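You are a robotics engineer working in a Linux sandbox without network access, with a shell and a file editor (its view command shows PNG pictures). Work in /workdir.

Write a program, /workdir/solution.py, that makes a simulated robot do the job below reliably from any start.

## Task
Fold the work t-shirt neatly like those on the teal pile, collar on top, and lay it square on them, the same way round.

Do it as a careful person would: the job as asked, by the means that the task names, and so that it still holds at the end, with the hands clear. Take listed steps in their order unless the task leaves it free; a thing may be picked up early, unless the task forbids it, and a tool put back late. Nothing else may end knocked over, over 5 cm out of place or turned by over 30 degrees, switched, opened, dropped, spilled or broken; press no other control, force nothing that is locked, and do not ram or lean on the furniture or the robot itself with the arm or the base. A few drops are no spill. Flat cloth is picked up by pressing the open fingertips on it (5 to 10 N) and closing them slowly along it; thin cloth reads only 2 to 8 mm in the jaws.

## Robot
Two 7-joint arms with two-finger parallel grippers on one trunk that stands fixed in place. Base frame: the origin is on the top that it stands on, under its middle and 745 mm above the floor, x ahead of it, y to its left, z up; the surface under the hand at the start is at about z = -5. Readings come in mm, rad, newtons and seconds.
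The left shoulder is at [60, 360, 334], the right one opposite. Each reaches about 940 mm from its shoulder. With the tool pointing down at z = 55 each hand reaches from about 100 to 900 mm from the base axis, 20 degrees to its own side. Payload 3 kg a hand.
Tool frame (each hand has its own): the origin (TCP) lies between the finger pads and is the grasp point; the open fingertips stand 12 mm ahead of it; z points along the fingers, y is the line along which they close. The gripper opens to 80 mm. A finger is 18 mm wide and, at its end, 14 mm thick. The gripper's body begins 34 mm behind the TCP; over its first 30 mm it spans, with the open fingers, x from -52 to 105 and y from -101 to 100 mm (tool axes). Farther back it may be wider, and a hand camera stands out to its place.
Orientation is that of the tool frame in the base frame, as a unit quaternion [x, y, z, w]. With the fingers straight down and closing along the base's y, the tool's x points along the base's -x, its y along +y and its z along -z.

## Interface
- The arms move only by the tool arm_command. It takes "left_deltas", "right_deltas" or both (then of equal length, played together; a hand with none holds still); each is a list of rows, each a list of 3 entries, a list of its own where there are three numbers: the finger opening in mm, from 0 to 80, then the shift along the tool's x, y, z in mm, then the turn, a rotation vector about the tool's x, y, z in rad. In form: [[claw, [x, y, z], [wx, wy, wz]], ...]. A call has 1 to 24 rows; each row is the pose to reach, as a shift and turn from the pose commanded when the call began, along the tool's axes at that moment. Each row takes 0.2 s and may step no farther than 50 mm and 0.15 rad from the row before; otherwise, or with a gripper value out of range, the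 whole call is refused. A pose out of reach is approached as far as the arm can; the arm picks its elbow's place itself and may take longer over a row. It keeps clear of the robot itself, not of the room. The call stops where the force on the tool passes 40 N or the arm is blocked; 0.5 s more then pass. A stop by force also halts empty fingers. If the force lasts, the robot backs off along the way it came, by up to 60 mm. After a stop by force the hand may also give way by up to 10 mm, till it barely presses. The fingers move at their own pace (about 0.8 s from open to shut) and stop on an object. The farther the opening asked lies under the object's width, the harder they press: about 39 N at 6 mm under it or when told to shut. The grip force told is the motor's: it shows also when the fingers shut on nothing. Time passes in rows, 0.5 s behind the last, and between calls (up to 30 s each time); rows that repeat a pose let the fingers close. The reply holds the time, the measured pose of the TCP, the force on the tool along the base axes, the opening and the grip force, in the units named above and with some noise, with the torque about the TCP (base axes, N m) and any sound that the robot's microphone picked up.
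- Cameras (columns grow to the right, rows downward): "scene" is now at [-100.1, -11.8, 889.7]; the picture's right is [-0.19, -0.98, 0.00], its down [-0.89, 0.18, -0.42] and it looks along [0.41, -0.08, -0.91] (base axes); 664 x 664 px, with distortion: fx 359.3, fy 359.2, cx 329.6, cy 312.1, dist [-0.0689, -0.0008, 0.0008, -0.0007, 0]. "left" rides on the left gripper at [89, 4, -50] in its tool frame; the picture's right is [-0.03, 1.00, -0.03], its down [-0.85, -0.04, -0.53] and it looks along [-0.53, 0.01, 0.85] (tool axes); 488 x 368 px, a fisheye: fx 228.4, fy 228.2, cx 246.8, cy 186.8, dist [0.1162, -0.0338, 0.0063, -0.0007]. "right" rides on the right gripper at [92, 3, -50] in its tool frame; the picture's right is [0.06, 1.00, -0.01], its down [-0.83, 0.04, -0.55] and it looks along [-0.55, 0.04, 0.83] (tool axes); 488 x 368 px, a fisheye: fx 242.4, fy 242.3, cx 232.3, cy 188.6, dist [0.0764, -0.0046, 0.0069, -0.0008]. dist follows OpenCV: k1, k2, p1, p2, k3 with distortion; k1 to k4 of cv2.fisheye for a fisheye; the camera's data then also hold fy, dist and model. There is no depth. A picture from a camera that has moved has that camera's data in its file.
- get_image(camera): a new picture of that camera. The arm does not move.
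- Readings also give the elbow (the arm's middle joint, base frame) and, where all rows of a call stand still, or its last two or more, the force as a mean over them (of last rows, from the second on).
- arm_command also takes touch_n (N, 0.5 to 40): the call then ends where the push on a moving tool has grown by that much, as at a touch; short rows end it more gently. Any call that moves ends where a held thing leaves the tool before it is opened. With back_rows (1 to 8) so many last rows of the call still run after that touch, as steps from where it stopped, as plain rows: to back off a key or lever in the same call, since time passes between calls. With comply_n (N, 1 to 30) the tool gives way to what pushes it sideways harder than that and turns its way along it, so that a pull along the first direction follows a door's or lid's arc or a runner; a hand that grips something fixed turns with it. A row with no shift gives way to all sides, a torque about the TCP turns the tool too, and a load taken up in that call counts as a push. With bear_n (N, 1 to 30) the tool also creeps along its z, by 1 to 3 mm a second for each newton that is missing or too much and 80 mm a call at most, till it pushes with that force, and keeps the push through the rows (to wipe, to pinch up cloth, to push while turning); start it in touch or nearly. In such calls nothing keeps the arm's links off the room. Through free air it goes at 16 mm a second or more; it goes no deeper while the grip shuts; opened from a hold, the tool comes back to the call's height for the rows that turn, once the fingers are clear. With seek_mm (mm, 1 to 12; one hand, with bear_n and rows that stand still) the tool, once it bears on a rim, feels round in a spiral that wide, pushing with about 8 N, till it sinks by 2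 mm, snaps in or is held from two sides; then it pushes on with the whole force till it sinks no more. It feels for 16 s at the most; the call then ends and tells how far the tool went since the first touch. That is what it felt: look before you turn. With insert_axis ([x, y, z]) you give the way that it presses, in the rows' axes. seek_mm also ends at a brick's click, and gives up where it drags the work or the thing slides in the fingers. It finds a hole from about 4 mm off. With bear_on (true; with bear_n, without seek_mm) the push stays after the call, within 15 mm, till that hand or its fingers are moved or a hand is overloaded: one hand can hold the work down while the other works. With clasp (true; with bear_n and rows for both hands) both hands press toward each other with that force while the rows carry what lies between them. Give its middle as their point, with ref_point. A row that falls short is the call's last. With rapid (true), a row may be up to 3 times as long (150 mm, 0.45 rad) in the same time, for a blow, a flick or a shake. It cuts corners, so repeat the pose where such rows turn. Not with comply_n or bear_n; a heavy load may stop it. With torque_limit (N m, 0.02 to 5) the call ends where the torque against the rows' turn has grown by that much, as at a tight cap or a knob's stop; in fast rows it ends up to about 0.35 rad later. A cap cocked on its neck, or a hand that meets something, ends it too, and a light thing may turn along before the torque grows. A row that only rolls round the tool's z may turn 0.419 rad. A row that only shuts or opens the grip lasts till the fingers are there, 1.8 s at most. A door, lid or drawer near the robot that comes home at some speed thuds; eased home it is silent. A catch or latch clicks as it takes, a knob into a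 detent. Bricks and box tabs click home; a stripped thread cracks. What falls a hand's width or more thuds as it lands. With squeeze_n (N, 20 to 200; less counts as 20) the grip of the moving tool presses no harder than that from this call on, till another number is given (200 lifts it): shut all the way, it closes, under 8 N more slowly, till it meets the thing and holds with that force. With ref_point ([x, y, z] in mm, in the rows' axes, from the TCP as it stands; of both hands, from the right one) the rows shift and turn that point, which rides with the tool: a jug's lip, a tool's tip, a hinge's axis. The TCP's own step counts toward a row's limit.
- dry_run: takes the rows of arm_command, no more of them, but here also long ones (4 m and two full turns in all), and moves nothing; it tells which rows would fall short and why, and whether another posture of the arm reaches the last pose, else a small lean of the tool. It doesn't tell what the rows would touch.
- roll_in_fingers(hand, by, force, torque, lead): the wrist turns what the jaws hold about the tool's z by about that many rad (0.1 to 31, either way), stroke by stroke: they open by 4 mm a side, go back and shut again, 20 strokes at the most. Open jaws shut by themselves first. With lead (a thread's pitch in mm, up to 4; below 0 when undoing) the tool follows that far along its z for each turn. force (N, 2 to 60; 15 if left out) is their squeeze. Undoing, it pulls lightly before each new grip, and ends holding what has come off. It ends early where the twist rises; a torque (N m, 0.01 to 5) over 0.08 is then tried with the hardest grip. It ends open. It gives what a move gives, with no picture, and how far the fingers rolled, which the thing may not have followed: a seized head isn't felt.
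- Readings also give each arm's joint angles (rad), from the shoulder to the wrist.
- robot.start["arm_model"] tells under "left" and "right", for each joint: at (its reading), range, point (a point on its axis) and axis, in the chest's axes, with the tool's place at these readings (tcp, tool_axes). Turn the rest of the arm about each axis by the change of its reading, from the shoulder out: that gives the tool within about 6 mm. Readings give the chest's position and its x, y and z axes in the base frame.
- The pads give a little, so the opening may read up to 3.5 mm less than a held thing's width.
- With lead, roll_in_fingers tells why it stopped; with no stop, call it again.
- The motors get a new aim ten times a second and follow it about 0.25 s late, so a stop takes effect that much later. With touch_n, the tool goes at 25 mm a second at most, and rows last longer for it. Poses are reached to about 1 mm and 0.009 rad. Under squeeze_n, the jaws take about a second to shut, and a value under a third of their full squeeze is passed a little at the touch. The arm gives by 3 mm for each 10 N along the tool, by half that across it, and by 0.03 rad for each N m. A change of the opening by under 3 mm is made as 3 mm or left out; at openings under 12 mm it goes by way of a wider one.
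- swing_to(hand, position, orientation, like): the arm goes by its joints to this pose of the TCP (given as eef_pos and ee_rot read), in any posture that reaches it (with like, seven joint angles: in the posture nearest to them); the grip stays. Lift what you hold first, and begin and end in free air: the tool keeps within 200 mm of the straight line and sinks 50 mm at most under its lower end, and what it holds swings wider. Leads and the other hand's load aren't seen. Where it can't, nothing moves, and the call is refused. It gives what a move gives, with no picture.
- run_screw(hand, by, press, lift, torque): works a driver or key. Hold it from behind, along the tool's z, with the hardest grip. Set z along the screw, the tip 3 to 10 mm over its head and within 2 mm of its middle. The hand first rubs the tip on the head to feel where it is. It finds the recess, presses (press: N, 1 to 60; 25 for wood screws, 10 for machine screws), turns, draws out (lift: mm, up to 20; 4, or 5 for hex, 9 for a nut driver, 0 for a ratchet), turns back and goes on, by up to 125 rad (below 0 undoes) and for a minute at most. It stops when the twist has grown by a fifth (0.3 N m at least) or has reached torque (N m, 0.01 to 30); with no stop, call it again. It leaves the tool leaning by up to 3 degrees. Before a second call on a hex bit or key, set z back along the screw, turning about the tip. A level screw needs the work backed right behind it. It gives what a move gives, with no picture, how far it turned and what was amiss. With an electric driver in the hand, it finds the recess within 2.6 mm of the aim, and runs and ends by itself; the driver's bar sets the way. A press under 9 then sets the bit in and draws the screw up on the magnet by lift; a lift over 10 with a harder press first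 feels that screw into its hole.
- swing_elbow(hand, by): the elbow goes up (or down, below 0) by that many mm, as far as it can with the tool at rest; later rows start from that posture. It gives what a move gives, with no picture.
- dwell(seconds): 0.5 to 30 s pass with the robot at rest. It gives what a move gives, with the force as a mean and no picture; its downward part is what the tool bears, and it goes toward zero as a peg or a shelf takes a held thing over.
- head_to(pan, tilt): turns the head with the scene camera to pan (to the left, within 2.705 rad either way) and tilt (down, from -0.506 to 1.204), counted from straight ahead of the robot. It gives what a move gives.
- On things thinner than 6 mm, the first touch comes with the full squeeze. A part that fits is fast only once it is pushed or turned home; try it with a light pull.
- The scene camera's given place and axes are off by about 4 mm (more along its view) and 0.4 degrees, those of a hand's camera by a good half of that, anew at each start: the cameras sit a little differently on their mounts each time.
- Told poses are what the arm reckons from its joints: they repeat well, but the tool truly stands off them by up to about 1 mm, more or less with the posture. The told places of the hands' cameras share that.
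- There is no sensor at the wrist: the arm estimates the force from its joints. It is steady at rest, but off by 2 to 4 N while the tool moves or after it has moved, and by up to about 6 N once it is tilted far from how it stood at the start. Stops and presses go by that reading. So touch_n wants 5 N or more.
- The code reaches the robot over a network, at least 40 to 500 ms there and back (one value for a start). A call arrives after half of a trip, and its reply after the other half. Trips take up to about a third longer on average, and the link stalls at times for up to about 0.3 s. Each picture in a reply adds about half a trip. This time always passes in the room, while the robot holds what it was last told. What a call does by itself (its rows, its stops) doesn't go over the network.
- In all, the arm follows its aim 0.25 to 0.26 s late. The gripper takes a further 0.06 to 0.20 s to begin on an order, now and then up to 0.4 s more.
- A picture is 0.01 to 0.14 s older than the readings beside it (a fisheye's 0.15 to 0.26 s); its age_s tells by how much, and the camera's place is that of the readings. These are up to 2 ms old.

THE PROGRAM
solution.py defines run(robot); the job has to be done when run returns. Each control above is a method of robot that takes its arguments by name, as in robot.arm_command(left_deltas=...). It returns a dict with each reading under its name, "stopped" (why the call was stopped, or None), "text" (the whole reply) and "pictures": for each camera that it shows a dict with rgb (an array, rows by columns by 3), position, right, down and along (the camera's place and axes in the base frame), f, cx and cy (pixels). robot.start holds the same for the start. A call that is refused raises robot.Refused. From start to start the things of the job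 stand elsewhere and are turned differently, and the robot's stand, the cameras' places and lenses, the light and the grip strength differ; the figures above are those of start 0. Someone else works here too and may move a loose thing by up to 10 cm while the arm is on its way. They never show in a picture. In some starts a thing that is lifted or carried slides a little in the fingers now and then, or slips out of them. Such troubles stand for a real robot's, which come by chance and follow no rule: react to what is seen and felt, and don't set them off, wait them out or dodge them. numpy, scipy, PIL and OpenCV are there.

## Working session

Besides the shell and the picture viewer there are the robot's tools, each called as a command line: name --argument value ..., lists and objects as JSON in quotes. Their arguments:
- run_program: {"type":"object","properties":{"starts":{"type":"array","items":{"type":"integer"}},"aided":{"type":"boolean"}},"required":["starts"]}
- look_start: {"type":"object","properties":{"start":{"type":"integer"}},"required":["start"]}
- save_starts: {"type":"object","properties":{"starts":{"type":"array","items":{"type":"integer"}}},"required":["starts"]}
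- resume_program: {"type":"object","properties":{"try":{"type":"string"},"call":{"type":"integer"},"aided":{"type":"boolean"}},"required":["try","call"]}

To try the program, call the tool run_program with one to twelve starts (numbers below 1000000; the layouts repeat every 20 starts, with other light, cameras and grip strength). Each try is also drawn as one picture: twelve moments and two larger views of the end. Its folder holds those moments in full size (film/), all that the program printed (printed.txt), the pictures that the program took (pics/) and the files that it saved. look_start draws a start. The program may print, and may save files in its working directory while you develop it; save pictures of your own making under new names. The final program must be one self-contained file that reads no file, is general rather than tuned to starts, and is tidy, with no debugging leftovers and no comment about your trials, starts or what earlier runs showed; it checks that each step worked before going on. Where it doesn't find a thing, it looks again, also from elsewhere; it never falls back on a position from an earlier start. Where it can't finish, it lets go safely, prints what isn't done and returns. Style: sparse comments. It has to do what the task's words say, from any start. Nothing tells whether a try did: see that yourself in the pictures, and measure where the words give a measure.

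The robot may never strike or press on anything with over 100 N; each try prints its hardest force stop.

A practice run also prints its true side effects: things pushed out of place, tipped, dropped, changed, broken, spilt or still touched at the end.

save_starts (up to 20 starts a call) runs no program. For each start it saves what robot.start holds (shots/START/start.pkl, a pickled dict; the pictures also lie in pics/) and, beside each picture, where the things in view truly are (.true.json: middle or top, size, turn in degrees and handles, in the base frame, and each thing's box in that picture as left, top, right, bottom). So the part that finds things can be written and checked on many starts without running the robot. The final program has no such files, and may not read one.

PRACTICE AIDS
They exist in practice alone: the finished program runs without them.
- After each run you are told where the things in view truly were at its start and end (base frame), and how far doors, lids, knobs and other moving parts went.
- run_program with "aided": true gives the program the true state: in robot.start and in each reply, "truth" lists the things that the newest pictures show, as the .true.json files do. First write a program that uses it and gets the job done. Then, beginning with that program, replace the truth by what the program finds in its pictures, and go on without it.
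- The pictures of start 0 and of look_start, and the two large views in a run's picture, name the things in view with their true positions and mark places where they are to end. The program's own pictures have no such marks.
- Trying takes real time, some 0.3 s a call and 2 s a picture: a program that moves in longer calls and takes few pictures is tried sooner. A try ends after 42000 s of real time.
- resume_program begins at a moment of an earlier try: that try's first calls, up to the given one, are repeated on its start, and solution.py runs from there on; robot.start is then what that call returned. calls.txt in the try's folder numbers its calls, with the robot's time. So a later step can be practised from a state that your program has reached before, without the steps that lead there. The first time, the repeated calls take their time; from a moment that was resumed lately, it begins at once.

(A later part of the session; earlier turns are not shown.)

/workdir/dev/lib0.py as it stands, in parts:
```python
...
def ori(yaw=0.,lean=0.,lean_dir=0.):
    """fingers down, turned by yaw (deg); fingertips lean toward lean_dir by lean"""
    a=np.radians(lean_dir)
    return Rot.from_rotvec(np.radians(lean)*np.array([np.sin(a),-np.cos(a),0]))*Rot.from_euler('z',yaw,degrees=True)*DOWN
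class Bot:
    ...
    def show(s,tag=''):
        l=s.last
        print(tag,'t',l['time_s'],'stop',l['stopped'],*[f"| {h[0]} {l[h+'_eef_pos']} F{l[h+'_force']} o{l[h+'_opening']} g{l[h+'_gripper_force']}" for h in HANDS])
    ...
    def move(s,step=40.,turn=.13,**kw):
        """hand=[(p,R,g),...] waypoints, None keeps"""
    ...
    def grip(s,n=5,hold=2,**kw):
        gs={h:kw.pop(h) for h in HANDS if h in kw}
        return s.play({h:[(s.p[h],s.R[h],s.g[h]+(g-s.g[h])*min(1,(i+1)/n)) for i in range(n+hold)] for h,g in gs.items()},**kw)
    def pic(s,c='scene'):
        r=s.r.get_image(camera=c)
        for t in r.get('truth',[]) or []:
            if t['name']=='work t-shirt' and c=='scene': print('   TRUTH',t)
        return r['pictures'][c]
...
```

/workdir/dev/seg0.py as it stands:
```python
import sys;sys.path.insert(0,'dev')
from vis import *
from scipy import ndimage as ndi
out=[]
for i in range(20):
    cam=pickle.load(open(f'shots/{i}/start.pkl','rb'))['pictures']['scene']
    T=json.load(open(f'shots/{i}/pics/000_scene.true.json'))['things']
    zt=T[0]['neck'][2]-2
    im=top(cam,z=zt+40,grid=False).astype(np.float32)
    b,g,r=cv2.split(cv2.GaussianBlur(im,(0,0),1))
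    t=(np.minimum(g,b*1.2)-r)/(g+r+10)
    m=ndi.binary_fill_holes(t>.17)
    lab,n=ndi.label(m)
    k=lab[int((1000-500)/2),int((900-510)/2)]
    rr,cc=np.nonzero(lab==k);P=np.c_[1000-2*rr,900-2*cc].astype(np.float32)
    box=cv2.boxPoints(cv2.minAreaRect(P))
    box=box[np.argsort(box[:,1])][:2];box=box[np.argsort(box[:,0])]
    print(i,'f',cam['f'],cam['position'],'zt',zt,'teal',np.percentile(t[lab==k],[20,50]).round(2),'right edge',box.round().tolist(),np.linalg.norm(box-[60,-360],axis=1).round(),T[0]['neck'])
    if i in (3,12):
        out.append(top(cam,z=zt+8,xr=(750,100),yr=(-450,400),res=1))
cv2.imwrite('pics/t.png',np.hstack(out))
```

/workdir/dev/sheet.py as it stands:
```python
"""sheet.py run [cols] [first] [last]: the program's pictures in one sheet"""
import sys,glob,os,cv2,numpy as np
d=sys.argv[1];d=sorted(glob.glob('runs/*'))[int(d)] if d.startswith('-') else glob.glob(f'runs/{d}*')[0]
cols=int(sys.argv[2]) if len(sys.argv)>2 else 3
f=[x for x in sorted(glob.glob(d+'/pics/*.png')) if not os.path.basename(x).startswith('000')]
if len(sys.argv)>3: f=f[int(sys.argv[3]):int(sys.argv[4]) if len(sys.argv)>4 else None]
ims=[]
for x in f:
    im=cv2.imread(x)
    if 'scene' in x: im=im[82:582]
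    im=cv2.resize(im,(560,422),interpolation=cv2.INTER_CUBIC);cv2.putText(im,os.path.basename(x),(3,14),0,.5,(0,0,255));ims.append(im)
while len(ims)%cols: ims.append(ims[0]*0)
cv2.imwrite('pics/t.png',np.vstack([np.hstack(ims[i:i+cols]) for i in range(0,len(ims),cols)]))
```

View /workdir/pics/t.png

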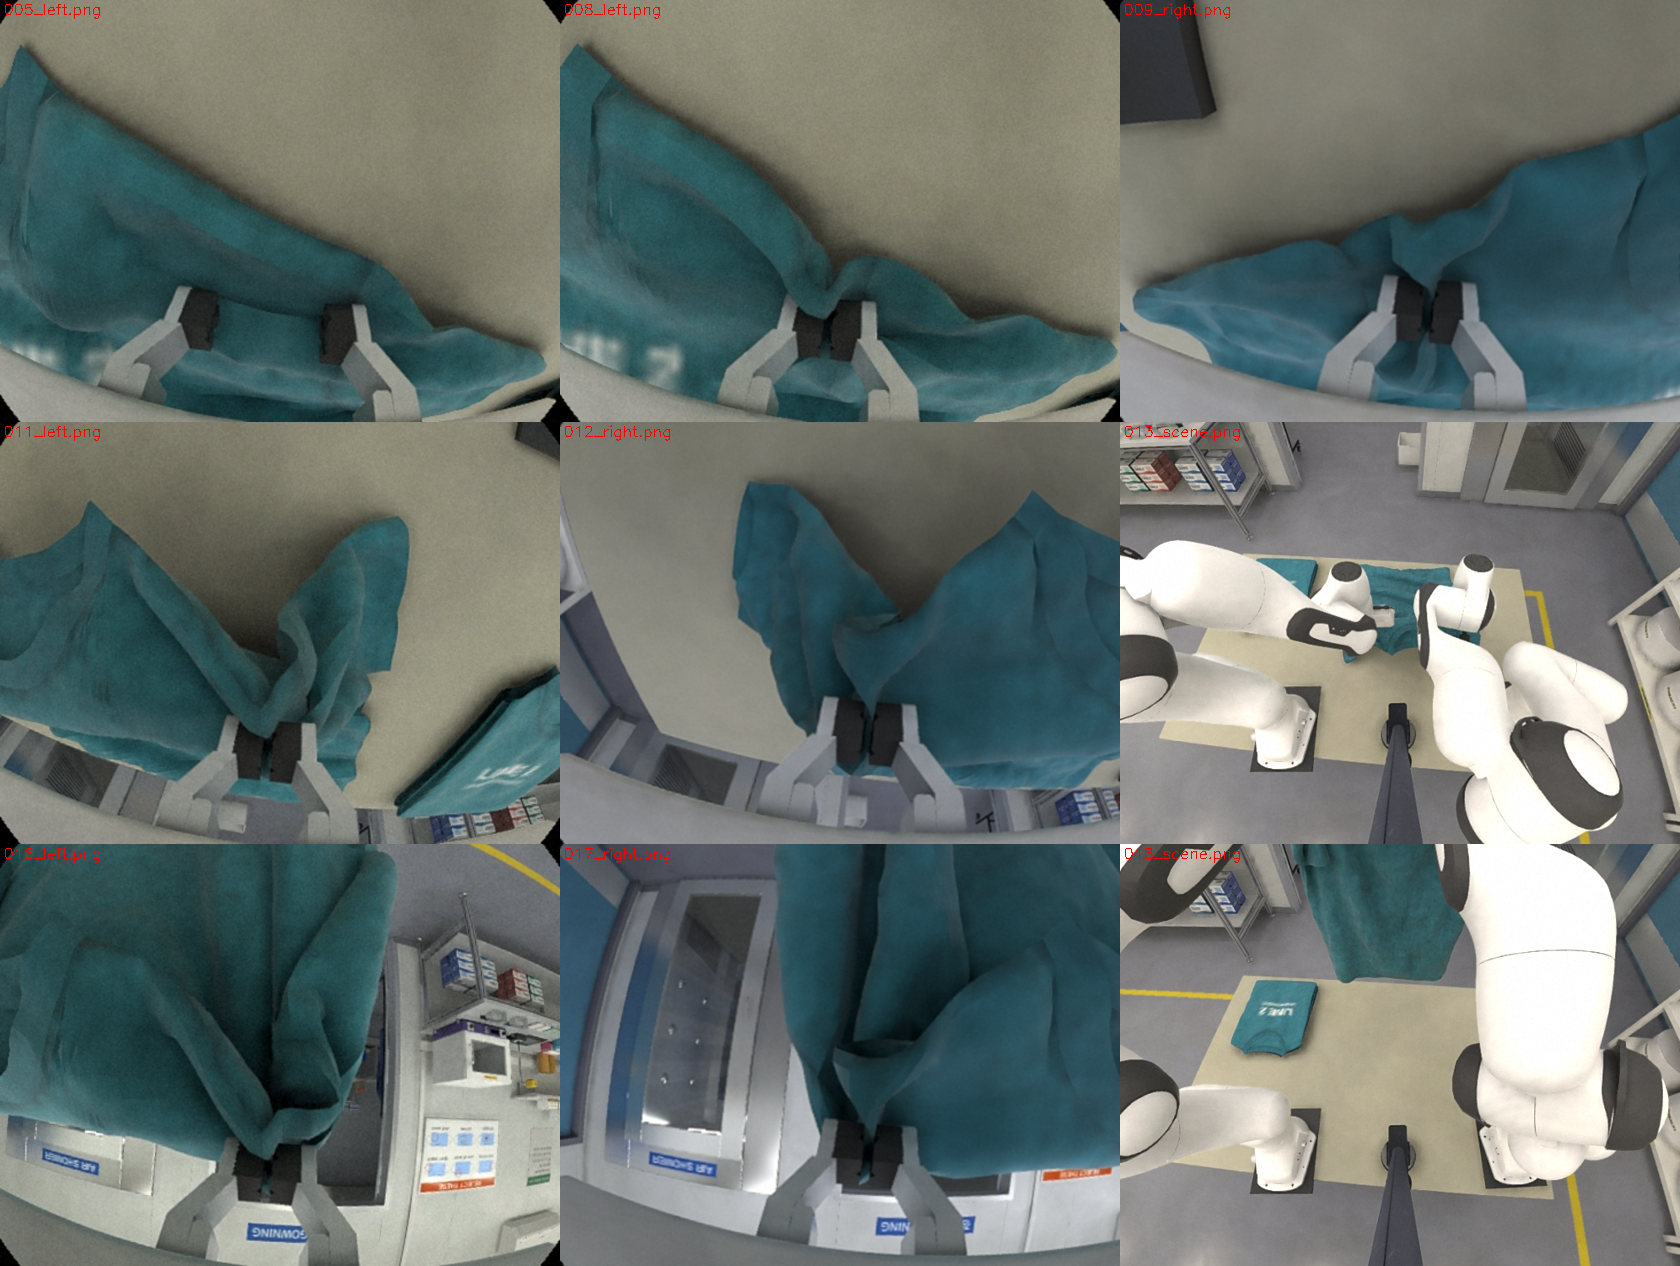

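```bash
cd /workdir && sed -i 's/xr=(750,100)/xr=(100,750)/' dev/seg0.py && python3 dev/seg0.py
```

```text
0 f 359.3 [-100.1  -11.8  889.7] zt -5.0 teal [0.32 0.36] right edge [[237.0, 364.0], [589.0, 393.0]] [746. 920.] [124.0, -59.0, -3.0]
1 f 330.7 [-97.1 -12.3 892.4] zt -5.0 teal [0.33 0.36] right edge [[237.0, 366.0], [601.0, 396.0]] [747. 929.] [155.0, -100.0, -3.0]
2 f 297.8 [-96.1  -7.8 892.6] zt -6.0 teal [0.27 0.3 ] right edge [[263.0, 405.0], [592.0, 291.0]] [792. 841.] [153.0, -37.0, -4.0]
3 f 315.0 [-94.1  -1.7 894.1] zt -6.0 teal [0.25 0.28] right edge [[339.0, 358.0], [690.0, 323.0]] [770. 929.] [177.0, -48.0, -4.0]
4 f 304.7 [-95.9 -11.5 893.3] zt -10.0 teal [0.29 0.31] right edge [[266.0, 377.0], [621.0, 347.0]] [765. 903.] [156.0, -71.0, -8.0]
5 f 344.2 [-89.2  -9.3 900. ] zt -1.0 teal [0.28 0.31] right edge [[331.0, 365.0], [685.0, 360.0]] [774. 954.] [192.0, -52.0, 1.0]
6 f 286.2 [-88.8 -19.4 902.7] zt -3.0 teal [0.25 0.27] right edge [[314.0, 395.0], [647.0, 288.0]] [797. 875.] [149.0, -84.0, -1.0]
7 f 272.4 [-100.5  -13.7  889.7] zt -5.0 teal [0.3  0.33] right edge [[243.0, 340.0], [595.0, 389.0]] [723. 920.] [149.0, -107.0, -3.0]
8 f 361.0 [-96.   -9.5 892.9] zt -8.0 teal [0.25 0.28] right edge [[344.0, 371.0], [691.0, 330.0]] [784. 935.] [147.0, -78.0, -6.0]
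9 f 301.8 [-98.1 -10.7 891.3] zt -4.0 teal [0.28 0.31] right edge [[218.0, 392.0], [546.0, 377.0]] [769. 883.] [143.0, -58.0, -2.0]
10 f 301.1 [-98.1 -11.4 891.4] zt -7.0 teal [0.3  0.33] right edge [[244.0, 287.0], [584.0, 369.0]] [673. 898.] [188.0, -181.0, -5.0]
11 f 329.4 [-9.53e+01 -1.00e-01  8.93e+02] zt -3.0 teal [0.24 0.26] right edge [[267.0, 408.0], [617.0, 372.0]] [795. 920.] [122.0, -20.0, -1.0]
12 f 358.5 [-94.5  -3.7 893.9] zt -9.0 teal [0.25 0.27] right edge [[322.0, 435.0], [671.0, 361.0]] [837. 945.] [148.0, -29.0, -7.0]
13 f 305.5 [-98.4  -2.5 890.2] zt -7.0 teal [0.28 0.31] right edge [[218.0, 399.0], [552.0, 403.0]] [776. 907.] [130.0, -69.0, -5.0]
14 f 351.2 [-93.7  -3.8 894.7] zt 0.0 teal [0.34 0.39] right edge [[227.0, 415.0], [556.0, 471.0]] [792. 968.] [174.0, -31.0, 2.0]
15 f 339.6 [-9.730e+01 -8.000e-01  8.911e+02] zt -6.0 teal [-0.    0.03] right edge [[-248.0, -698.0], [1000.0, -698.0]] [457. 999.] [211.0, -86.0, -4.0]
16 f 257.8 [-94.4  -5.1 894. ] zt -8.0 teal [0.31 0.35] right edge [[226.0, 412.0], [564.0, 384.0]] [789. 898.] [206.0, -82.0, -6.0]
17 f 310.8 [-97.3  -7.  891.5] zt -5.0 teal [0.28 0.31] right edge [[200.0, 330.0], [537.0, 417.0]] [704. 912.] [140.0, -128.0, -3.0]
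18 f 327.8 [-92.2  -1.8 896.1] zt -1.0 teal [0.26 0.3 ] right edge [[211.0, 351.0], [532.0, 443.0]] [727. 931.] [157.0, -81.0, 1.0]
19 f 345.3 [-99.    6.2 890. ] zt -7.0 teal [0.26 0.29] right edge [[272.0, 437.0], [615.0, 511.0]] [ 825. 1032.] [198.0, -33.0, -5.0]
```

View /workdir/pics/t.png

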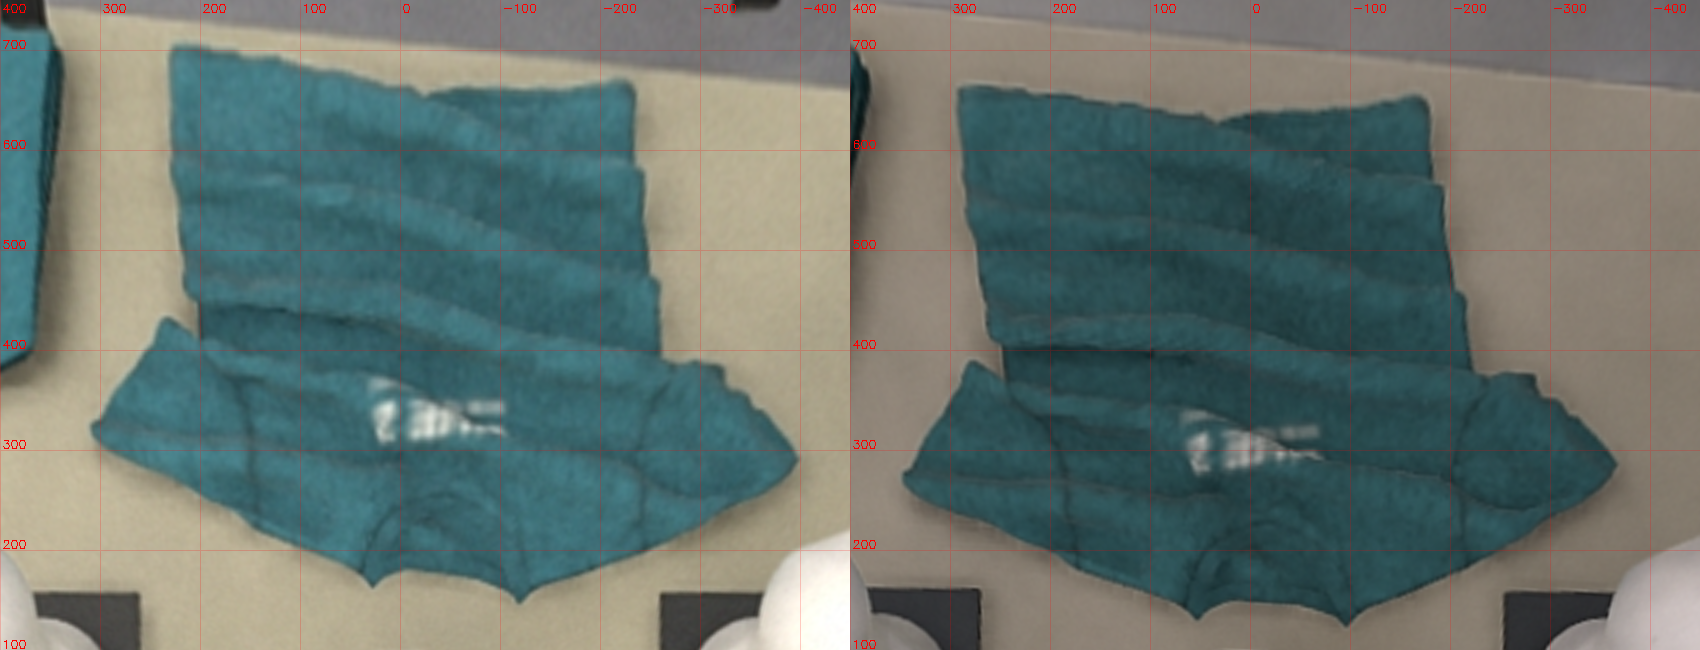

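```bash
cd /workdir && cat > dev/e2.py <<'EOF'
def run(robot):
    b=Bot(robot);t0=time.time();print('wall',t0)
    T=[t for t in robot.start['truth'] if 'neck' in t][0]
    N=np.array(T['neck']);H=np.array(T['own_corners']);d=H[1]-H[0]
    a=np.arctan2(d[1],d[0])-np.arctan2(461,37);Q=Rot.from_euler('z',a);zt=N[2]-2;a=np.degrees(a)
    at=lambda x,y:Q.apply([x-177,y+48,0])+[N[0],N[1],zt]
    A=at(212,90);C=at(672,135);Z=np.array([0,0,1.])
    op=40 if N[0]==177 else 30
    lean=float(np.clip((np.linalg.norm(C[:2]-[60,-360])-760)/2.5,0,30))
    RL=ori(a,15,180+a);RR=ori(179+a,lean,a)
    b.move(left=[((350,100,220),ori(a),op),(A+70*Z+[30,0,0],RL),(A+40*Z,)],right=[((600,-120,250),ori(90),op),(C+70*Z,RR),(C+40*Z,)],step=48,turn=.148);b.show()
    print(b.last['left_joint angles'],b.last['right_joint angles'])
    b.move(left=(A+22*Z,),right=(C+22*Z,),step=10);b.show()
    b.grip(n=1,hold=3,left=op,right=op,bear_n=7);b.show('press')
    b.pic('left');b.pic('right')
    b.grip(n=5,hold=1,left=0,right=0,bear_n=7);b.show('pinch')
    b.pic('left');b.pic('right')
    def pair(c,ang,L,z):
        u=np.array([np.cos(np.radians(ang)),np.sin(np.radians(ang)),0]);c=np.array([c[0],c[1],zt+z])
        return (c-u*L/2,ori(ang)),(c+u*L/2,ori(180+ang))
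    def go(ws,**k):
        ps=[pair(*w) for w in ws];return b.move(left=[p[0] for p in ps],right=[p[1] for p in ps],**k)
    m=(A+C)/2
    go([((m[0]+60,m[1]-30),0,490,130)],step=25);b.show();b.pic('left');b.pic('right')
    go([((450,0),-35,540,400),((440,-60),-90,570,560)],step=35);b.show();b.pic()
    f0=np.array(b.last['left_force'])[1]-b.last['right_force'][1]
    for L in range(585,700,15):
        go([((440,-60),-90,L,560)],step=8);b.show(L)
        if f0-(b.last['left_force'][1]-b.last['right_force'][1])>9: break
    b.pic();b.pic('left');b.pic('right');print(time.time()-t0)
EOF
cat dev/lib0.py dev/e2.py > solution.py
```

```text
(no output)
```

run_program --starts '[3,11]' --aided true

```text
start 3: the program ran to its end; ended at 28 s after 22 calls; force stops 2, the hardest at 56 N; side effects: staff tee is still touched; picture: runs/005_start3/film.png
truly, at the start (base frame, mm): work t-shirt middle [409.0, -31.0, 4.0], its own corners (two of the hem, then the upper outer ends) [[659.0, -236.0, -4.0], [696.0, 225.0, 7.0], [297.0, 287.0, 8.0], [270.0, -382.0, 1.0]], the middle of its top edge [177.0, -48.0, -4.0], 72% lying open; folded work t-shirt middle [537.0, 483.0, 24.0], turned 85.0 degrees; folded work t-shirt middle [532.0, 491.0, 3.0], turned 83.0 degrees
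truly, at the end (base frame, mm): work t-shirt middle [441.0, -10.0, 338.0], its own corners (two of the hem, then the upper outer ends) [[449.0, -309.0, 158.0], [453.0, -379.0, 455.0], [485.0, 138.0, 364.0], [397.0, 138.0, 60.0]], the middle of its top edge [440.0, 277.0, 401.0], 13% lying open
ed one | l [211.7, 89.3, 10.3] F[-0.1, 1.1, 4.8] o5.8 g1.5 | r [675.6, 134.7, 14.0] F[-0.6, -0.6, 0.4] o4.9 g0.4
SHORT right [747.   82.5 124. ] [735.9, 90.2, 106.8] [0.487, 1.384, 0.412, 0.435, -0.431, 1.333, -2.473]
   NOTE right hand out of reach, approached as far as the arm can: row 6 (row 6: the arm is stretched; short by 21.0 mm and 0.035 rad)
   NOTE stops so far: 2, the hardest at 56 N
 t 13.9 stop None | l [257.6, 83.5, 123.4] F[0.4, -1.2, -1.3] o2.8 g23.6 | r [735.9, 90.2, 106.8] F[-0.4, -1.1, -1.9] o2.2 g23.7
   NOTE stops so far: 2, the hardest at 56 N
 t 20.6 stop None | l [440.8, 226.2, 552.6] F[0.0, -1.8, -1.1] o2.6 g22.3 | r [441.5, -345.3, 553.7] F[0.2, -1.3, -0.8] o2.2 g24.2
   TRUTH {'name': 'work t-shirt', 'centre': [441.0, -11.0, 309.0], 'corners': [[419.0, 253.0, 486.0], [442.0, -361.0, 527.0], [455.0, -356.0, 511.0], [460.0, 277.0, 326.0]], 'top_z': 552.0, 'own_corners': [[453.0, -320.0, 151.0], [452.0, -348.0, 456.0], [501.0, 164.0, 333.0], [406.0, 157.0, 42.0]], 'lies_open': 0.15, 'neck': [444.0, 248.0, 401.0]}
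   NOTE stops so far: 2, the hardest at 56 N
585 t 22.6 stop None | l [441.1, 233.6, 552.9] F[-1.0, -1.5, -1.0] o2.6 g22.7 | r [442.1, -353.1, 554.0] F[-0.2, 1.1, -1.6] o2.2 g24.5
   NOTE stops so far: 2, the hardest at 56 N
600 t 23.6 stop None | l [441.4, 240.1, 552.2] F[0.3, -2.1, -1.3] o2.6 g22.7 | r [441.8, -361.2, 554.4] F[-0.7, 0.6, -1.3] o2.2 g24.0
   NOTE stops so far: 2, the hardest at 56 N
615 t 24.5 stop None | l [441.2, 247.7, 552.7] F[-0.7, -2.0, -1.3] o2.6 g23.0 | r [441.7, -368.2, 553.6] F[-0.9, 0.9, -0.8] o2.2 g24.0
   NOTE stops so far: 2, the hardest at 56 N
630 t 25.4 stop None | l [441.4, 255.5, 553.0] F[-0.7, -2.4, -1.0] o2.6 g23.2 | r [442.3, -375.7, 553.5] F[-1.3, 1.9, -1.5] o2.2 g23.8
   NOTE stops so far: 2, the hardest at 56 N
645 t 26.4 stop None | l [441.5, 262.8, 552.5] F[-0.3, -2.0, -1.1] o2.6 g22.2 | r [441.8, -382.7, 553.3] F[-1.4, 2.3, -2.3] o2.2 g24.0
   NOTE stops so far: 2, the hardest at 56 N
660 t 27.3 stop None | l [440.9, 270.7, 552.9] F[0.2, -5.2, -0.7] o2.6 g22.9 | r [441.7, -390.5, 553.5] F[-1.3, 5.2, -1.7] o2.2 g23.9
   TRUTH {'name': 'work t-shirt', 'centre': [441.0, -10.0, 338.0], 'corners': [[433.0, 301.0, 480.0], [441.0, -406.0, 528.0], [453.0, -403.0, 532.0], [451.0, 286.0, 339.0]], 'top_z': 553.0, 'own_corners': [[448.0, -309.0, 158.0], [452.0, -379.0, 455.0], [484.0, 138.0, 364.0], [397.0, 138.0, 60.0]], 'lies_open': 0.13, 'neck': [440.0, 277.0, 401.0]}
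189.03590393066406

start 11: the program ran to its end; ended at 36 s after 23 calls; force stops 0; side effects: staff tee is still touched; picture: runs/005_start11/film.png
truly, at the start (base frame, mm): work t-shirt middle [353.0, 11.0, 7.0], its own corners (two of the hem, then the upper outer ends) [[615.0, -180.0, -1.0], [625.0, 283.0, 10.0], [223.0, 321.0, 11.0], [235.0, -348.0, 4.0]], the middle of its top edge [122.0, -20.0, -1.0], 72% lying open; folded work t-shirt middle [459.0, 531.0, 26.0], turned 85.0 degrees; folded work t-shirt middle [454.0, 540.0, 6.0], turned 83.0 degrees
truly, at the end (base frame, mm): work t-shirt middle [439.0, -31.0, 381.0], its own corners (two of the hem, then the upper outer ends) [[431.0, -363.0, 173.0], [461.0, -396.0, 467.0], [480.0, 129.0, 384.0], [427.0, 126.0, 74.0]], the middle of its top edge [439.0, 265.0, 405.0], 9% lying open
6] o30.0 g0.2 | r [606.3, 191.8, 15.2] F[0.3, -0.2, 3.8] o30.0 g0.0
pinch t 13.6 stop None | l [147.3, 119.6, 13.6] F[0.8, -1.0, 5.5] o2.8 g36.9 | r [607.5, 192.0, 14.3] F[1.4, -0.8, 6.3] o2.6 g37.0
SHORT left [192.16389021 125.71749808 127.        ] [165.7, 121.9, 59.3] [0.777, 0.01, 0.497, 3.033, 0.808, 0.199, 0.508]
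SHORT right [682.16389021 125.71749808 127.        ] [649.1, 153.8, 74.6] [0.478, 1.131, 0.426, 1.03, -0.483, 1.038, -2.241]
   NOTE left hand out of reach, approached as far as the arm can: row 4 (row 4: joint 4 at its end (1 is at the shoulder); short by 19.0 mm and 0.035 rad)
 t 16.8 stop None | l [165.7, 121.9, 59.3] F[1.5, 0.6, -0.9] o2.6 g37.1 | r [649.1, 153.8, 74.6] F[1.7, 0.1, 0.1] o2.6 g36.9
 t 25.1 stop None | l [441.2, 224.7, 556.2] F[-1.4, -2.8, -1.9] o2.4 g37.5 | r [439.6, -348.0, 554.9] F[0.3, 2.6, -1.7] o2.2 g37.5
   TRUTH {'name': 'work t-shirt', 'centre': [439.0, -31.0, 345.0], 'corners': [[434.0, 272.0, 327.0], [435.0, -374.0, 310.0], [472.0, -380.0, 486.0], [449.0, 267.0, 482.0]], 'top_z': 556.0, 'own_corners': [[452.0, -382.0, 166.0], [472.0, -380.0, 486.0], [483.0, 154.0, 344.0], [420.0, 142.0, 51.0]], 'lies_open': 0.14, 'neck': [444.0, 245.0, 404.0]}
585 t 26.9 stop None | l [440.6, 232.0, 556.0] F[-1.2, -1.4, 0.3] o2.4 g37.0 | r [439.8, -355.4, 554.6] F[0.6, 1.7, -1.6] o2.2 g37.6
600 t 28.1 stop None | l [440.8, 239.8, 556.7] F[0.8, -1.7, 0.6] o2.4 g36.9 | r [439.7, -362.0, 554.2] F[0.1, 1.7, -0.2] o2.2 g37.2
615 t 29.2 stop None | l [440.9, 247.5, 555.8] F[-2.4, -3.3, -1.0] o2.4 g36.5 | r [439.5, -369.8, 554.6] F[0.1, 0.8, -0.7] o2.2 g37.1
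630 t 30.3 stop None | l [440.9, 254.7, 556.6] F[0.4, -1.7, 0.7] o2.4 g37.4 | r [439.5, -377.5, 555.0] F[0.2, 3.2, 0.5] o2.2 g37.3
645 t 31.4 stop None | l [440.6, 261.7, 556.0] F[0.2, -4.0, -1.4] o2.4 g36.6 | r [439.9, -384.2, 554.4] F[0.5, 2.9, -1.4] o2.2 g37.4
660 t 32.6 stop None | l [440.6, 269.2, 556.6] F[1.0, -5.6, 0.2] o2.4 g36.9 | r [439.8, -390.4, 554.2] F[1.2, 4.3, -1.1] o2.2 g37.4
675 t 33.7 stop None | l [440.2, 275.2, 556.3] F[0.6, -7.0, 0.1] o2.4 g37.2 | r [440.2, -397.4, 554.4] F[1.6, 8.3, 0.0] o2.2 g37.4
   TRUTH {'name': 'work t-shirt', 'centre': [439.0, -31.0, 380.0], 'corners': [[437.0, 302.0, 474.0], [441.0, -420.0, 537.0], [441.0, -420.0, 537.0], [437.0, 302.0, 474.0]], 'top_z': 561.0, 'own_corners': [[432.0, -363.0, 173.0], [462.0, -396.0, 467.0], [479.0, 129.0, 384.0], [427.0, 127.0, 74.0]], 'lies_open': 0.09, 'neck': [439.0, 265.0, 405.0]}
275.522353887558
```

```bash
cd /workdir; for d in $(ls -d runs/* | tail -2); do echo $d; cat $d/printed.txt; done; python3 dev/sheet.py -2 4
```

```text
runs/005_start11
wall 1799117232.1802986
 t 5.5 stop None | l [148.8, 119.5, 37.2] F[0.1, -0.6, -0.1] o30.0 g0.1 | r [605.5, 191.6, 36.7] F[0.5, 0.7, 0.2] o30.0 g0.1
[0.703, 0.143, 0.571, 2.969, 1.019, 0.209, 0.318] [0.555, 1.14, 0.393, 1.119, -0.548, 0.901, -2.129]
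 t 7.0 stop None | l [149.1, 119.5, 19.3] F[2.7, -0.4, 1.0] o30.0 g0.1 | r [606.2, 191.2, 19.4] F[0.4, 0.7, 2.7] o30.0 g0.0
press t 8.8 stop None | l [147.9, 119.9, 15.1] F[0.1, -0.4, 0.6] o30.0 g0.2 | r [606.3, 191.8, 15.2] F[0.3, -0.2, 3.8] o30.0 g0.0
pinch t 13.6 stop None | l [147.3, 119.6, 13.6] F[0.8, -1.0, 5.5] o2.8 g36.9 | r [607.5, 192.0, 14.3] F[1.4, -0.8, 6.3] o2.6 g37.0
SHORT left [192.16389021 125.71749808 127.        ] [165.7, 121.9, 59.3] [0.777, 0.01, 0.497, 3.033, 0.808, 0.199, 0.508]
SHORT right [682.16389021 125.71749808 127.        ] [649.1, 153.8, 74.6] [0.478, 1.131, 0.426, 1.03, -0.483, 1.038, -2.241]
   NOTE left hand out of reach, approached as far as the arm can: row 4 (row 4: joint 4 at its end (1 is at the shoulder); short by 19.0 mm and 0.035 rad)
 t 16.8 stop None | l [165.7, 121.9, 59.3] F[1.5, 0.6, -0.9] o2.6 g37.1 | r [649.1, 153.8, 74.6] F[1.7, 0.1, 0.1] o2.6 g36.9
 t 25.1 stop None | l [441.2, 224.7, 556.2] F[-1.4, -2.8, -1.9] o2.4 g37.5 | r [439.6, -348.0, 554.9] F[0.3, 2.6, -1.7] o2.2 g37.5
   TRUTH {'name': 'work t-shirt', 'centre': [439.0, -31.0, 345.0], 'corners': [[434.0, 272.0, 327.0], [435.0, -374.0, 310.0], [472.0, -380.0, 486.0], [449.0, 267.0, 482.0]], 'top_z': 556.0, 'own_corners': [[452.0, -382.0, 166.0], [472.0, -380.0, 486.0], [483.0, 154.0, 344.0], [420.0, 142.0, 51.0]], 'lies_open': 0.14, 'neck': [444.0, 245.0, 404.0]}
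585 t 26.9 stop None | l [440.6, 232.0, 556.0] F[-1.2, -1.4, 0.3] o2.4 g37.0 | r [439.8, -355.4, 554.6] F[0.6, 1.7, -1.6] o2.2 g37.6
600 t 28.1 stop None | l [440.8, 239.8, 556.7] F[0.8, -1.7, 0.6] o2.4 g36.9 | r [439.7, -362.0, 554.2] F[0.1, 1.7, -0.2] o2.2 g37.2
615 t 29.2 stop None | l [440.9, 247.5, 555.8] F[-2.4, -3.3, -1.0] o2.4 g36.5 | r [439.5, -369.8, 554.6] F[0.1, 0.8, -0.7] o2.2 g37.1
630 t 30.3 stop None | l [440.9, 254.7, 556.6] F[0.4, -1.7, 0.7] o2.4 g37.4 | r [439.5, -377.5, 555.0] F[0.2, 3.2, 0.5] o2.2 g37.3
645 t 31.4 stop None | l [440.6, 261.7, 556.0] F[0.2, -4.0, -1.4] o2.4 g36.6 | r [439.9, -384.2, 554.4] F[0.5, 2.9, -1.4] o2.2 g37.4
660 t 32.6 stop None | l [440.6, 269.2, 556.6] F[1.0, -5.6, 0.2] o2.4 g36.9 | r [439.8, -390.4, 554.2] F[1.2, 4.3, -1.1] o2.2 g37.4
675 t 33.7 stop None | l [440.2, 275.2, 556.3] F[0.6, -7.0, 0.1] o2.4 g37.2 | r [440.2, -397.4, 554.4] F[1.6, 8.3, 0.0] o2.2 g37.4
   TRUTH {'name': 'work t-shirt', 'centre': [439.0, -31.0, 380.0], 'corners': [[437.0, 302.0, 474.0], [441.0, -420.0, 537.0], [441.0, -420.0, 537.0], [437.0, 302.0, 474.0]], 'top_z': 561.0, 'own_corners': [[432.0, -363.0, 173.0], [462.0, -396.0, 467.0], [479.0, 129.0, 384.0], [427.0, 127.0, 74.0]], 'lies_open': 0.09, 'neck': [439.0, 265.0, 405.0]}
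275.522353887558
runs/005_start3
wall 1799117231.97588
 t 5.4 stop None | l [211.9, 90.4, 34.0] F[0.1, -1.3, 0.5] o40.0 g0.0 | r [672.3, 134.9, 34.0] F[-1.8, -0.2, -0.6] o40.0 g0.1
[0.536, 0.222, 0.48, 2.854, 0.475, 0.258, 0.546] [0.482, 1.148, 0.34, 1.112, -0.581, 0.831, -2.142]
 t 6.5 stop None | l [212.0, 90.4, 15.5] F[-1.1, -0.3, 0.0] o40.0 g0.1 | r [672.6, 134.5, 16.6] F[-0.6, -0.8, 0.6] o40.0 g0.1
   NOTE stops so far: 1, the hardest at 56 N
   NOTE stopped in row 4 (left hand): the force on the tool passed its limit at 56 N (the readings are from after the stop); the commanded pose is now the measured one
press t 8.5 stop stopped in row 4 (left hand): the force on the tool passed its limit at 56 N (the readings are from after the stop); the commanded pose is now the measured one | l [211.5, 90.0, 10.1] F[-1.6, -0.3, 5.7] o40.0 g0.0 | r [673.8, 135.1, 13.9] F[-0.3, -0.7, 0.2] o40.0 g0.0
   NOTE stops so far: 2, the hardest at 56 N
   NOTE stopped in row 4 (left hand): the force on the tool passed its limit at 48 N (the readings are from after the stop); the commanded pose is now the measured one
pinch t 11.3 stop stopped in row 4 (left hand): the force on the tool passed its limit at 48 N (the readings are from after the stop); the commanded pose is now the measured one | l [211.7, 89.3, 10.3] F[-0.1, 1.1, 4.8] o5.8 g1.5 | r [675.6, 134.7, 14.0] F[-0.6, -0.6, 0.4] o4.9 g0.4
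SHORT right [747.   82.5 124. ] [735.9, 90.2, 106.8] [0.487, 1.384, 0.412, 0.435, -0.431, 1.333, -2.473]
   NOTE right hand out of reach, approached as far as the arm can: row 6 (row 6: the arm is stretched; short by 21.0 mm and 0.035 rad)
   NOTE stops so far: 2, the hardest at 56 N
 t 13.9 stop None | l [257.6, 83.5, 123.4] F[0.4, -1.2, -1.3] o2.8 g23.6 | r [735.9, 90.2, 106.8] F[-0.4, -1.1, -1.9] o2.2 g23.7
   NOTE stops so far: 2, the hardest at 56 N
 t 20.6 stop None | l [440.8, 226.2, 552.6] F[0.0, -1.8, -1.1] o2.6 g22.3 | r [441.5, -345.3, 553.7] F[0.2, -1.3, -0.8] o2.2 g24.2
   TRUTH {'name': 'work t-shirt', 'centre': [441.0, -11.0, 309.0], 'corners': [[419.0, 253.0, 486.0], [442.0, -361.0, 527.0], [455.0, -356.0, 511.0], [460.0, 277.0, 326.0]], 'top_z': 552.0, 'own_corners': [[453.0, -320.0, 151.0], [452.0, -348.0, 456.0], [501.0, 164.0, 333.0], [406.0, 157.0, 42.0]], 'lies_open': 0.15, 'neck': [444.0, 248.0, 401.0]}
   NOTE stops so far: 2, the hardest at 56 N
585 t 22.6 stop None | l [441.1, 233.6, 552.9] F[-1.0, -1.5, -1.0] o2.6 g22.7 | r [442.1, -353.1, 554.0] F[-0.2, 1.1, -1.6] o2.2 g24.5
   NOTE stops so far: 2, the hardest at 56 N
600 t 23.6 stop None | l [441.4, 240.1, 552.2] F[0.3, -2.1, -1.3] o2.6 g22.7 | r [441.8, -361.2, 554.4] F[-0.7, 0.6, -1.3] o2.2 g24.0
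   NOTE stops so far: 2, the hardest at 56 N
615 t 24.5 stop None | l [441.2, 247.7, 552.7] F[-0.7, -2.0, -1.3] o2.6 g23.0 | r [441.7, -368.2, 553.6] F[-0.9, 0.9, -0.8] o2.2 g24.0
   NOTE stops so far: 2, the hardest at 56 N
630 t 25.4 stop None | l [441.4, 255.5, 553.0] F[-0.7, -2.4, -1.0] o2.6 g23.2 | r [442.3, -375.7, 553.5] F[-1.3, 1.9, -1.5] o2.2 g23.8
   NOTE stops so far: 2, the hardest at 56 N
645 t 26.4 stop None | l [441.5, 262.8, 552.5] F[-0.3, -2.0, -1.1] o2.6 g22.2 | r [441.8, -382.7, 553.3] F[-1.4, 2.3, -2.3] o2.2 g24.0
   NOTE stops so far: 2, the hardest at 56 N
660 t 27.3 stop None | l [440.9, 270.7, 552.9] F[0.2, -5.2, -0.7] o2.6 g22.9 | r [441.7, -390.5, 553.5] F[-1.3, 5.2, -1.7] o2.2 g23.9
   TRUTH {'name': 'work t-shirt', 'centre': [441.0, -10.0, 338.0], 'corners': [[433.0, 301.0, 480.0], [441.0, -406.0, 528.0], [453.0, -403.0, 532.0], [451.0, 286.0, 339.0]], 'top_z': 553.0, 'own_corners': [[448.0, -309.0, 158.0], [452.0, -379.0, 455.0], [484.0, 138.0, 364.0], [397.0, 138.0, 60.0]], 'lies_open': 0.13, 'neck': [440.0, 277.0, 401.0]}
189.03590393066406
```

View /workdir/pics/t.png

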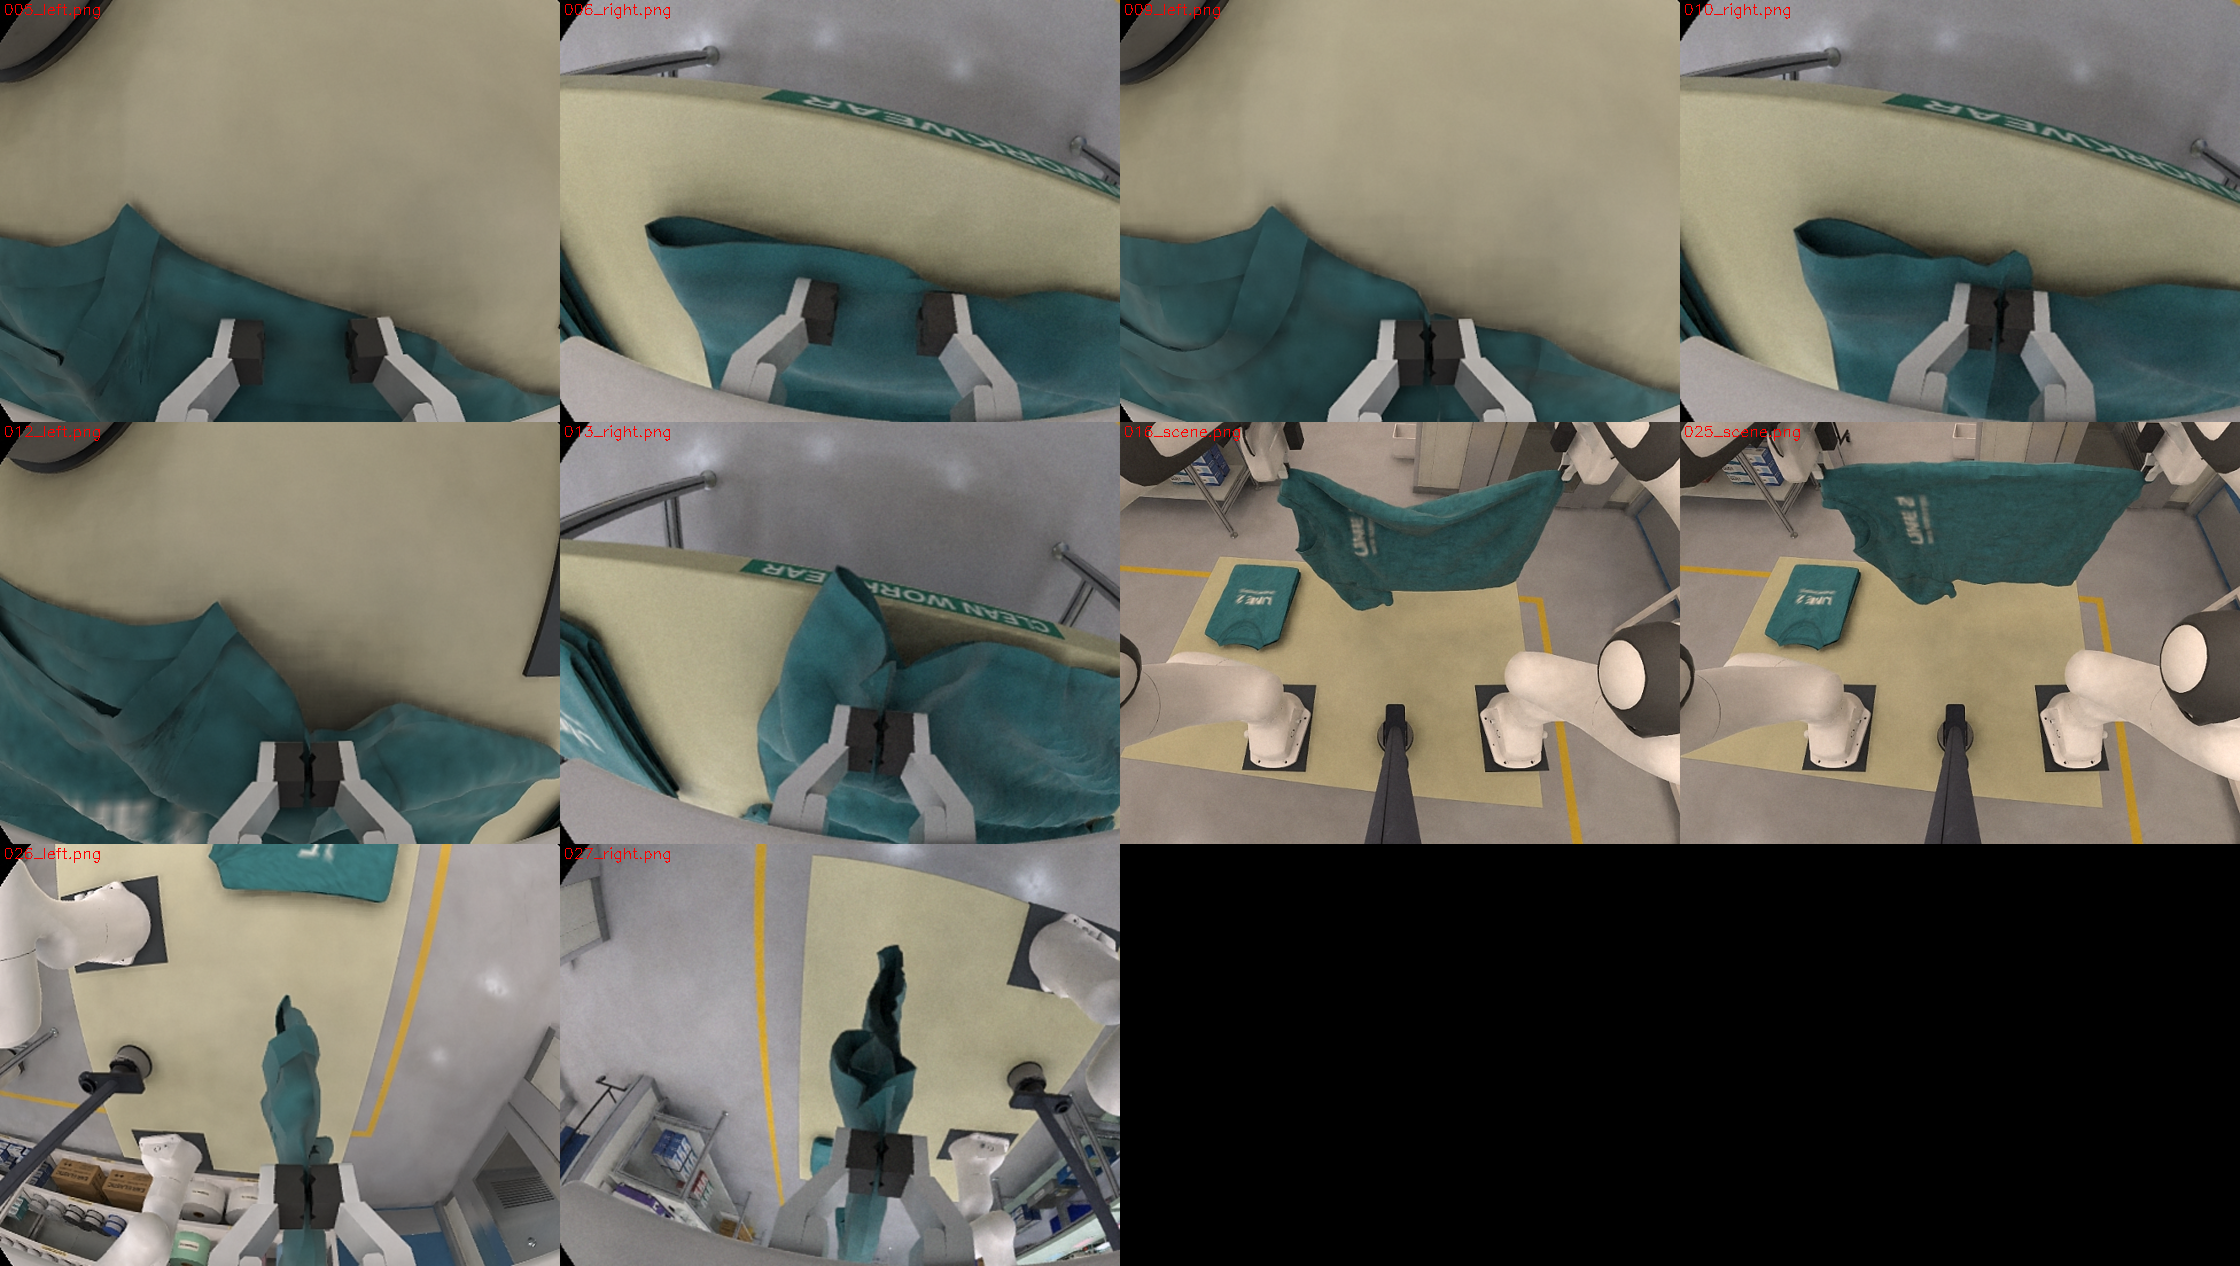

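```bash
cd /workdir && tail -4 runs/005_start11/calls.txt; cat >> dev/lib0.py <<'EOF'
def pair(c,ang,L,z,lean=0):
    u=np.array([np.cos(np.radians(ang)),np.sin(np.radians(ang)),0]);c=np.array([c[0],c[1],z])
    return (c-u*L/2,ori(ang,lean,ang-90)),(c+u*L/2,ori(180+ang,lean,ang-90))
def go(b,ws,**k):
    ps=[pair(*w) for w in ws];return b.move(left=[p[0] for p in ps],right=[p[1] for p in ps],**k)
Z=np.array([0,0,1.])
EOF
sed -i "s/print('   TRUTH',t)/print('   TRUTH',t['top_z'],np.array(t['own_corners'],int).tolist(),t['neck'])/" dev/lib0.py
cat > dev/e3.py <<'EOF'
def run(robot):
    b=Bot(robot);t0=time.time();zt=-3;xf=290;y=-60
    go(b,[((xf+230,y),-90,665,zt+510),((xf+50,y),-90,660,zt+380),((xf,y),-90,660,zt+335),((xf,y),-90,660,zt+290)],step=20);b.show();b.pic();b.pic('left');b.pic('right')
    go(b,[((xf+60,y),-90,655,zt+195),((xf+200,y),-90,650,zt+85,10)],step=20);b.pic();b.pic('left');b.pic('right')
    go(b,[((xf+280,y),-90,645,zt+22,20)],step=20);b.show();b.pic();b.pic('left');b.pic('right')
    b.grip(n=1,hold=0,left=30,right=30)
    go(b,[((xf+290,y),-90,660,zt+80,10),((xf+250,y),-90,760,zt+300,0)],step=40);b.show();b.pic();b.pic('left');b.pic('right');print(time.time()-t0)
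EOF
cat dev/lib0.py dev/e3.py > solution.py
```

```text
20 33.7 s arm_command
21 34.1 s get_image
22 34.8 s get_image
23 35.5 s get_image
```

resume_program --try "005_start11" --call 20 --aided true

```text
start 11: the program ran to its end; ended at 58 s after 17 calls; force stops 0; side effects: none; picture: runs/006_start11/film.png
truly, at the start (base frame, mm): work t-shirt middle [353.0, 11.0, 7.0], its own corners (two of the hem, then the upper outer ends) [[615.0, -180.0, -1.0], [625.0, 283.0, 10.0], [223.0, 321.0, 11.0], [235.0, -348.0, 4.0]], the middle of its top edge [122.0, -20.0, -1.0], 72% lying open; folded work t-shirt middle [459.0, 531.0, 26.0], turned 85.0 degrees; folded work t-shirt middle [454.0, 540.0, 6.0], turned 83.0 degrees
truly, at the end (base frame, mm): work t-shirt middle [449.0, -16.0, 5.0], its own corners (two of the hem, then the upper outer ends) [[385.0, -365.0, -1.0], [515.0, -361.0, 5.0], [421.0, 141.0, 2.0], [522.0, 126.0, -2.0]], the middle of its top edge [431.0, 275.0, -1.0], 52% lying open; folded work t-shirt middle [459.0, 531.0, 26.0], turned 85.0 degrees; folded work t-shirt middle [454.0, 540.0, 6.0], turned 83.0 degrees
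 t 39.4 stop None | l [291.6, 272.2, 286.9] F[0.3, -5.3, -0.3] o2.4 g36.8 | r [290.0, -392.7, 287.2] F[1.9, 4.3, 0.7] o2.2 g36.9
   TRUTH 291.0 [[328, -371, -1], [309, -395, 200], [326, 131, 110], [489, 119, 8]] [283.0, 266.0, 136.0]
   TRUTH 83.0 [[330, -372, -1], [488, -395, -1], [385, 133, 2], [489, 119, 7]] [381.0, 264.0, -1.0]
 t 49.5 stop None | l [572.7, 266.9, 20.1] F[-1.9, -3.4, 1.4] o2.4 g36.9 | r [568.8, -387.2, 18.5] F[-1.0, 2.4, 2.2] o2.4 g37.2
   TRUTH 33.0 [[377, -376, -1], [499, -396, 4], [422, 134, 2], [523, 117, -2]] [432.0, 268.0, -1.0]
 t 55.7 stop None | l [541.1, 324.0, 297.8] F[-0.3, 0.2, -0.2] o30.4 g0.1 | r [539.4, -443.9, 297.4] F[2.2, 0.3, 0.4] o30.4 g0.0
   TRUTH 33.0 [[385, -365, -1], [515, -361, 5], [421, 141, 2], [522, 126, -2]] [431.0, 275.0, -1.0]
223.65032315254211
```

```bash
cd /workdir; python3 dev/sheet.py -1 3; python3 -c "
import cv2
i=cv2.imread('pics/t.png');print(i.shape)"
```

```text
(1688, 1680, 3)
```

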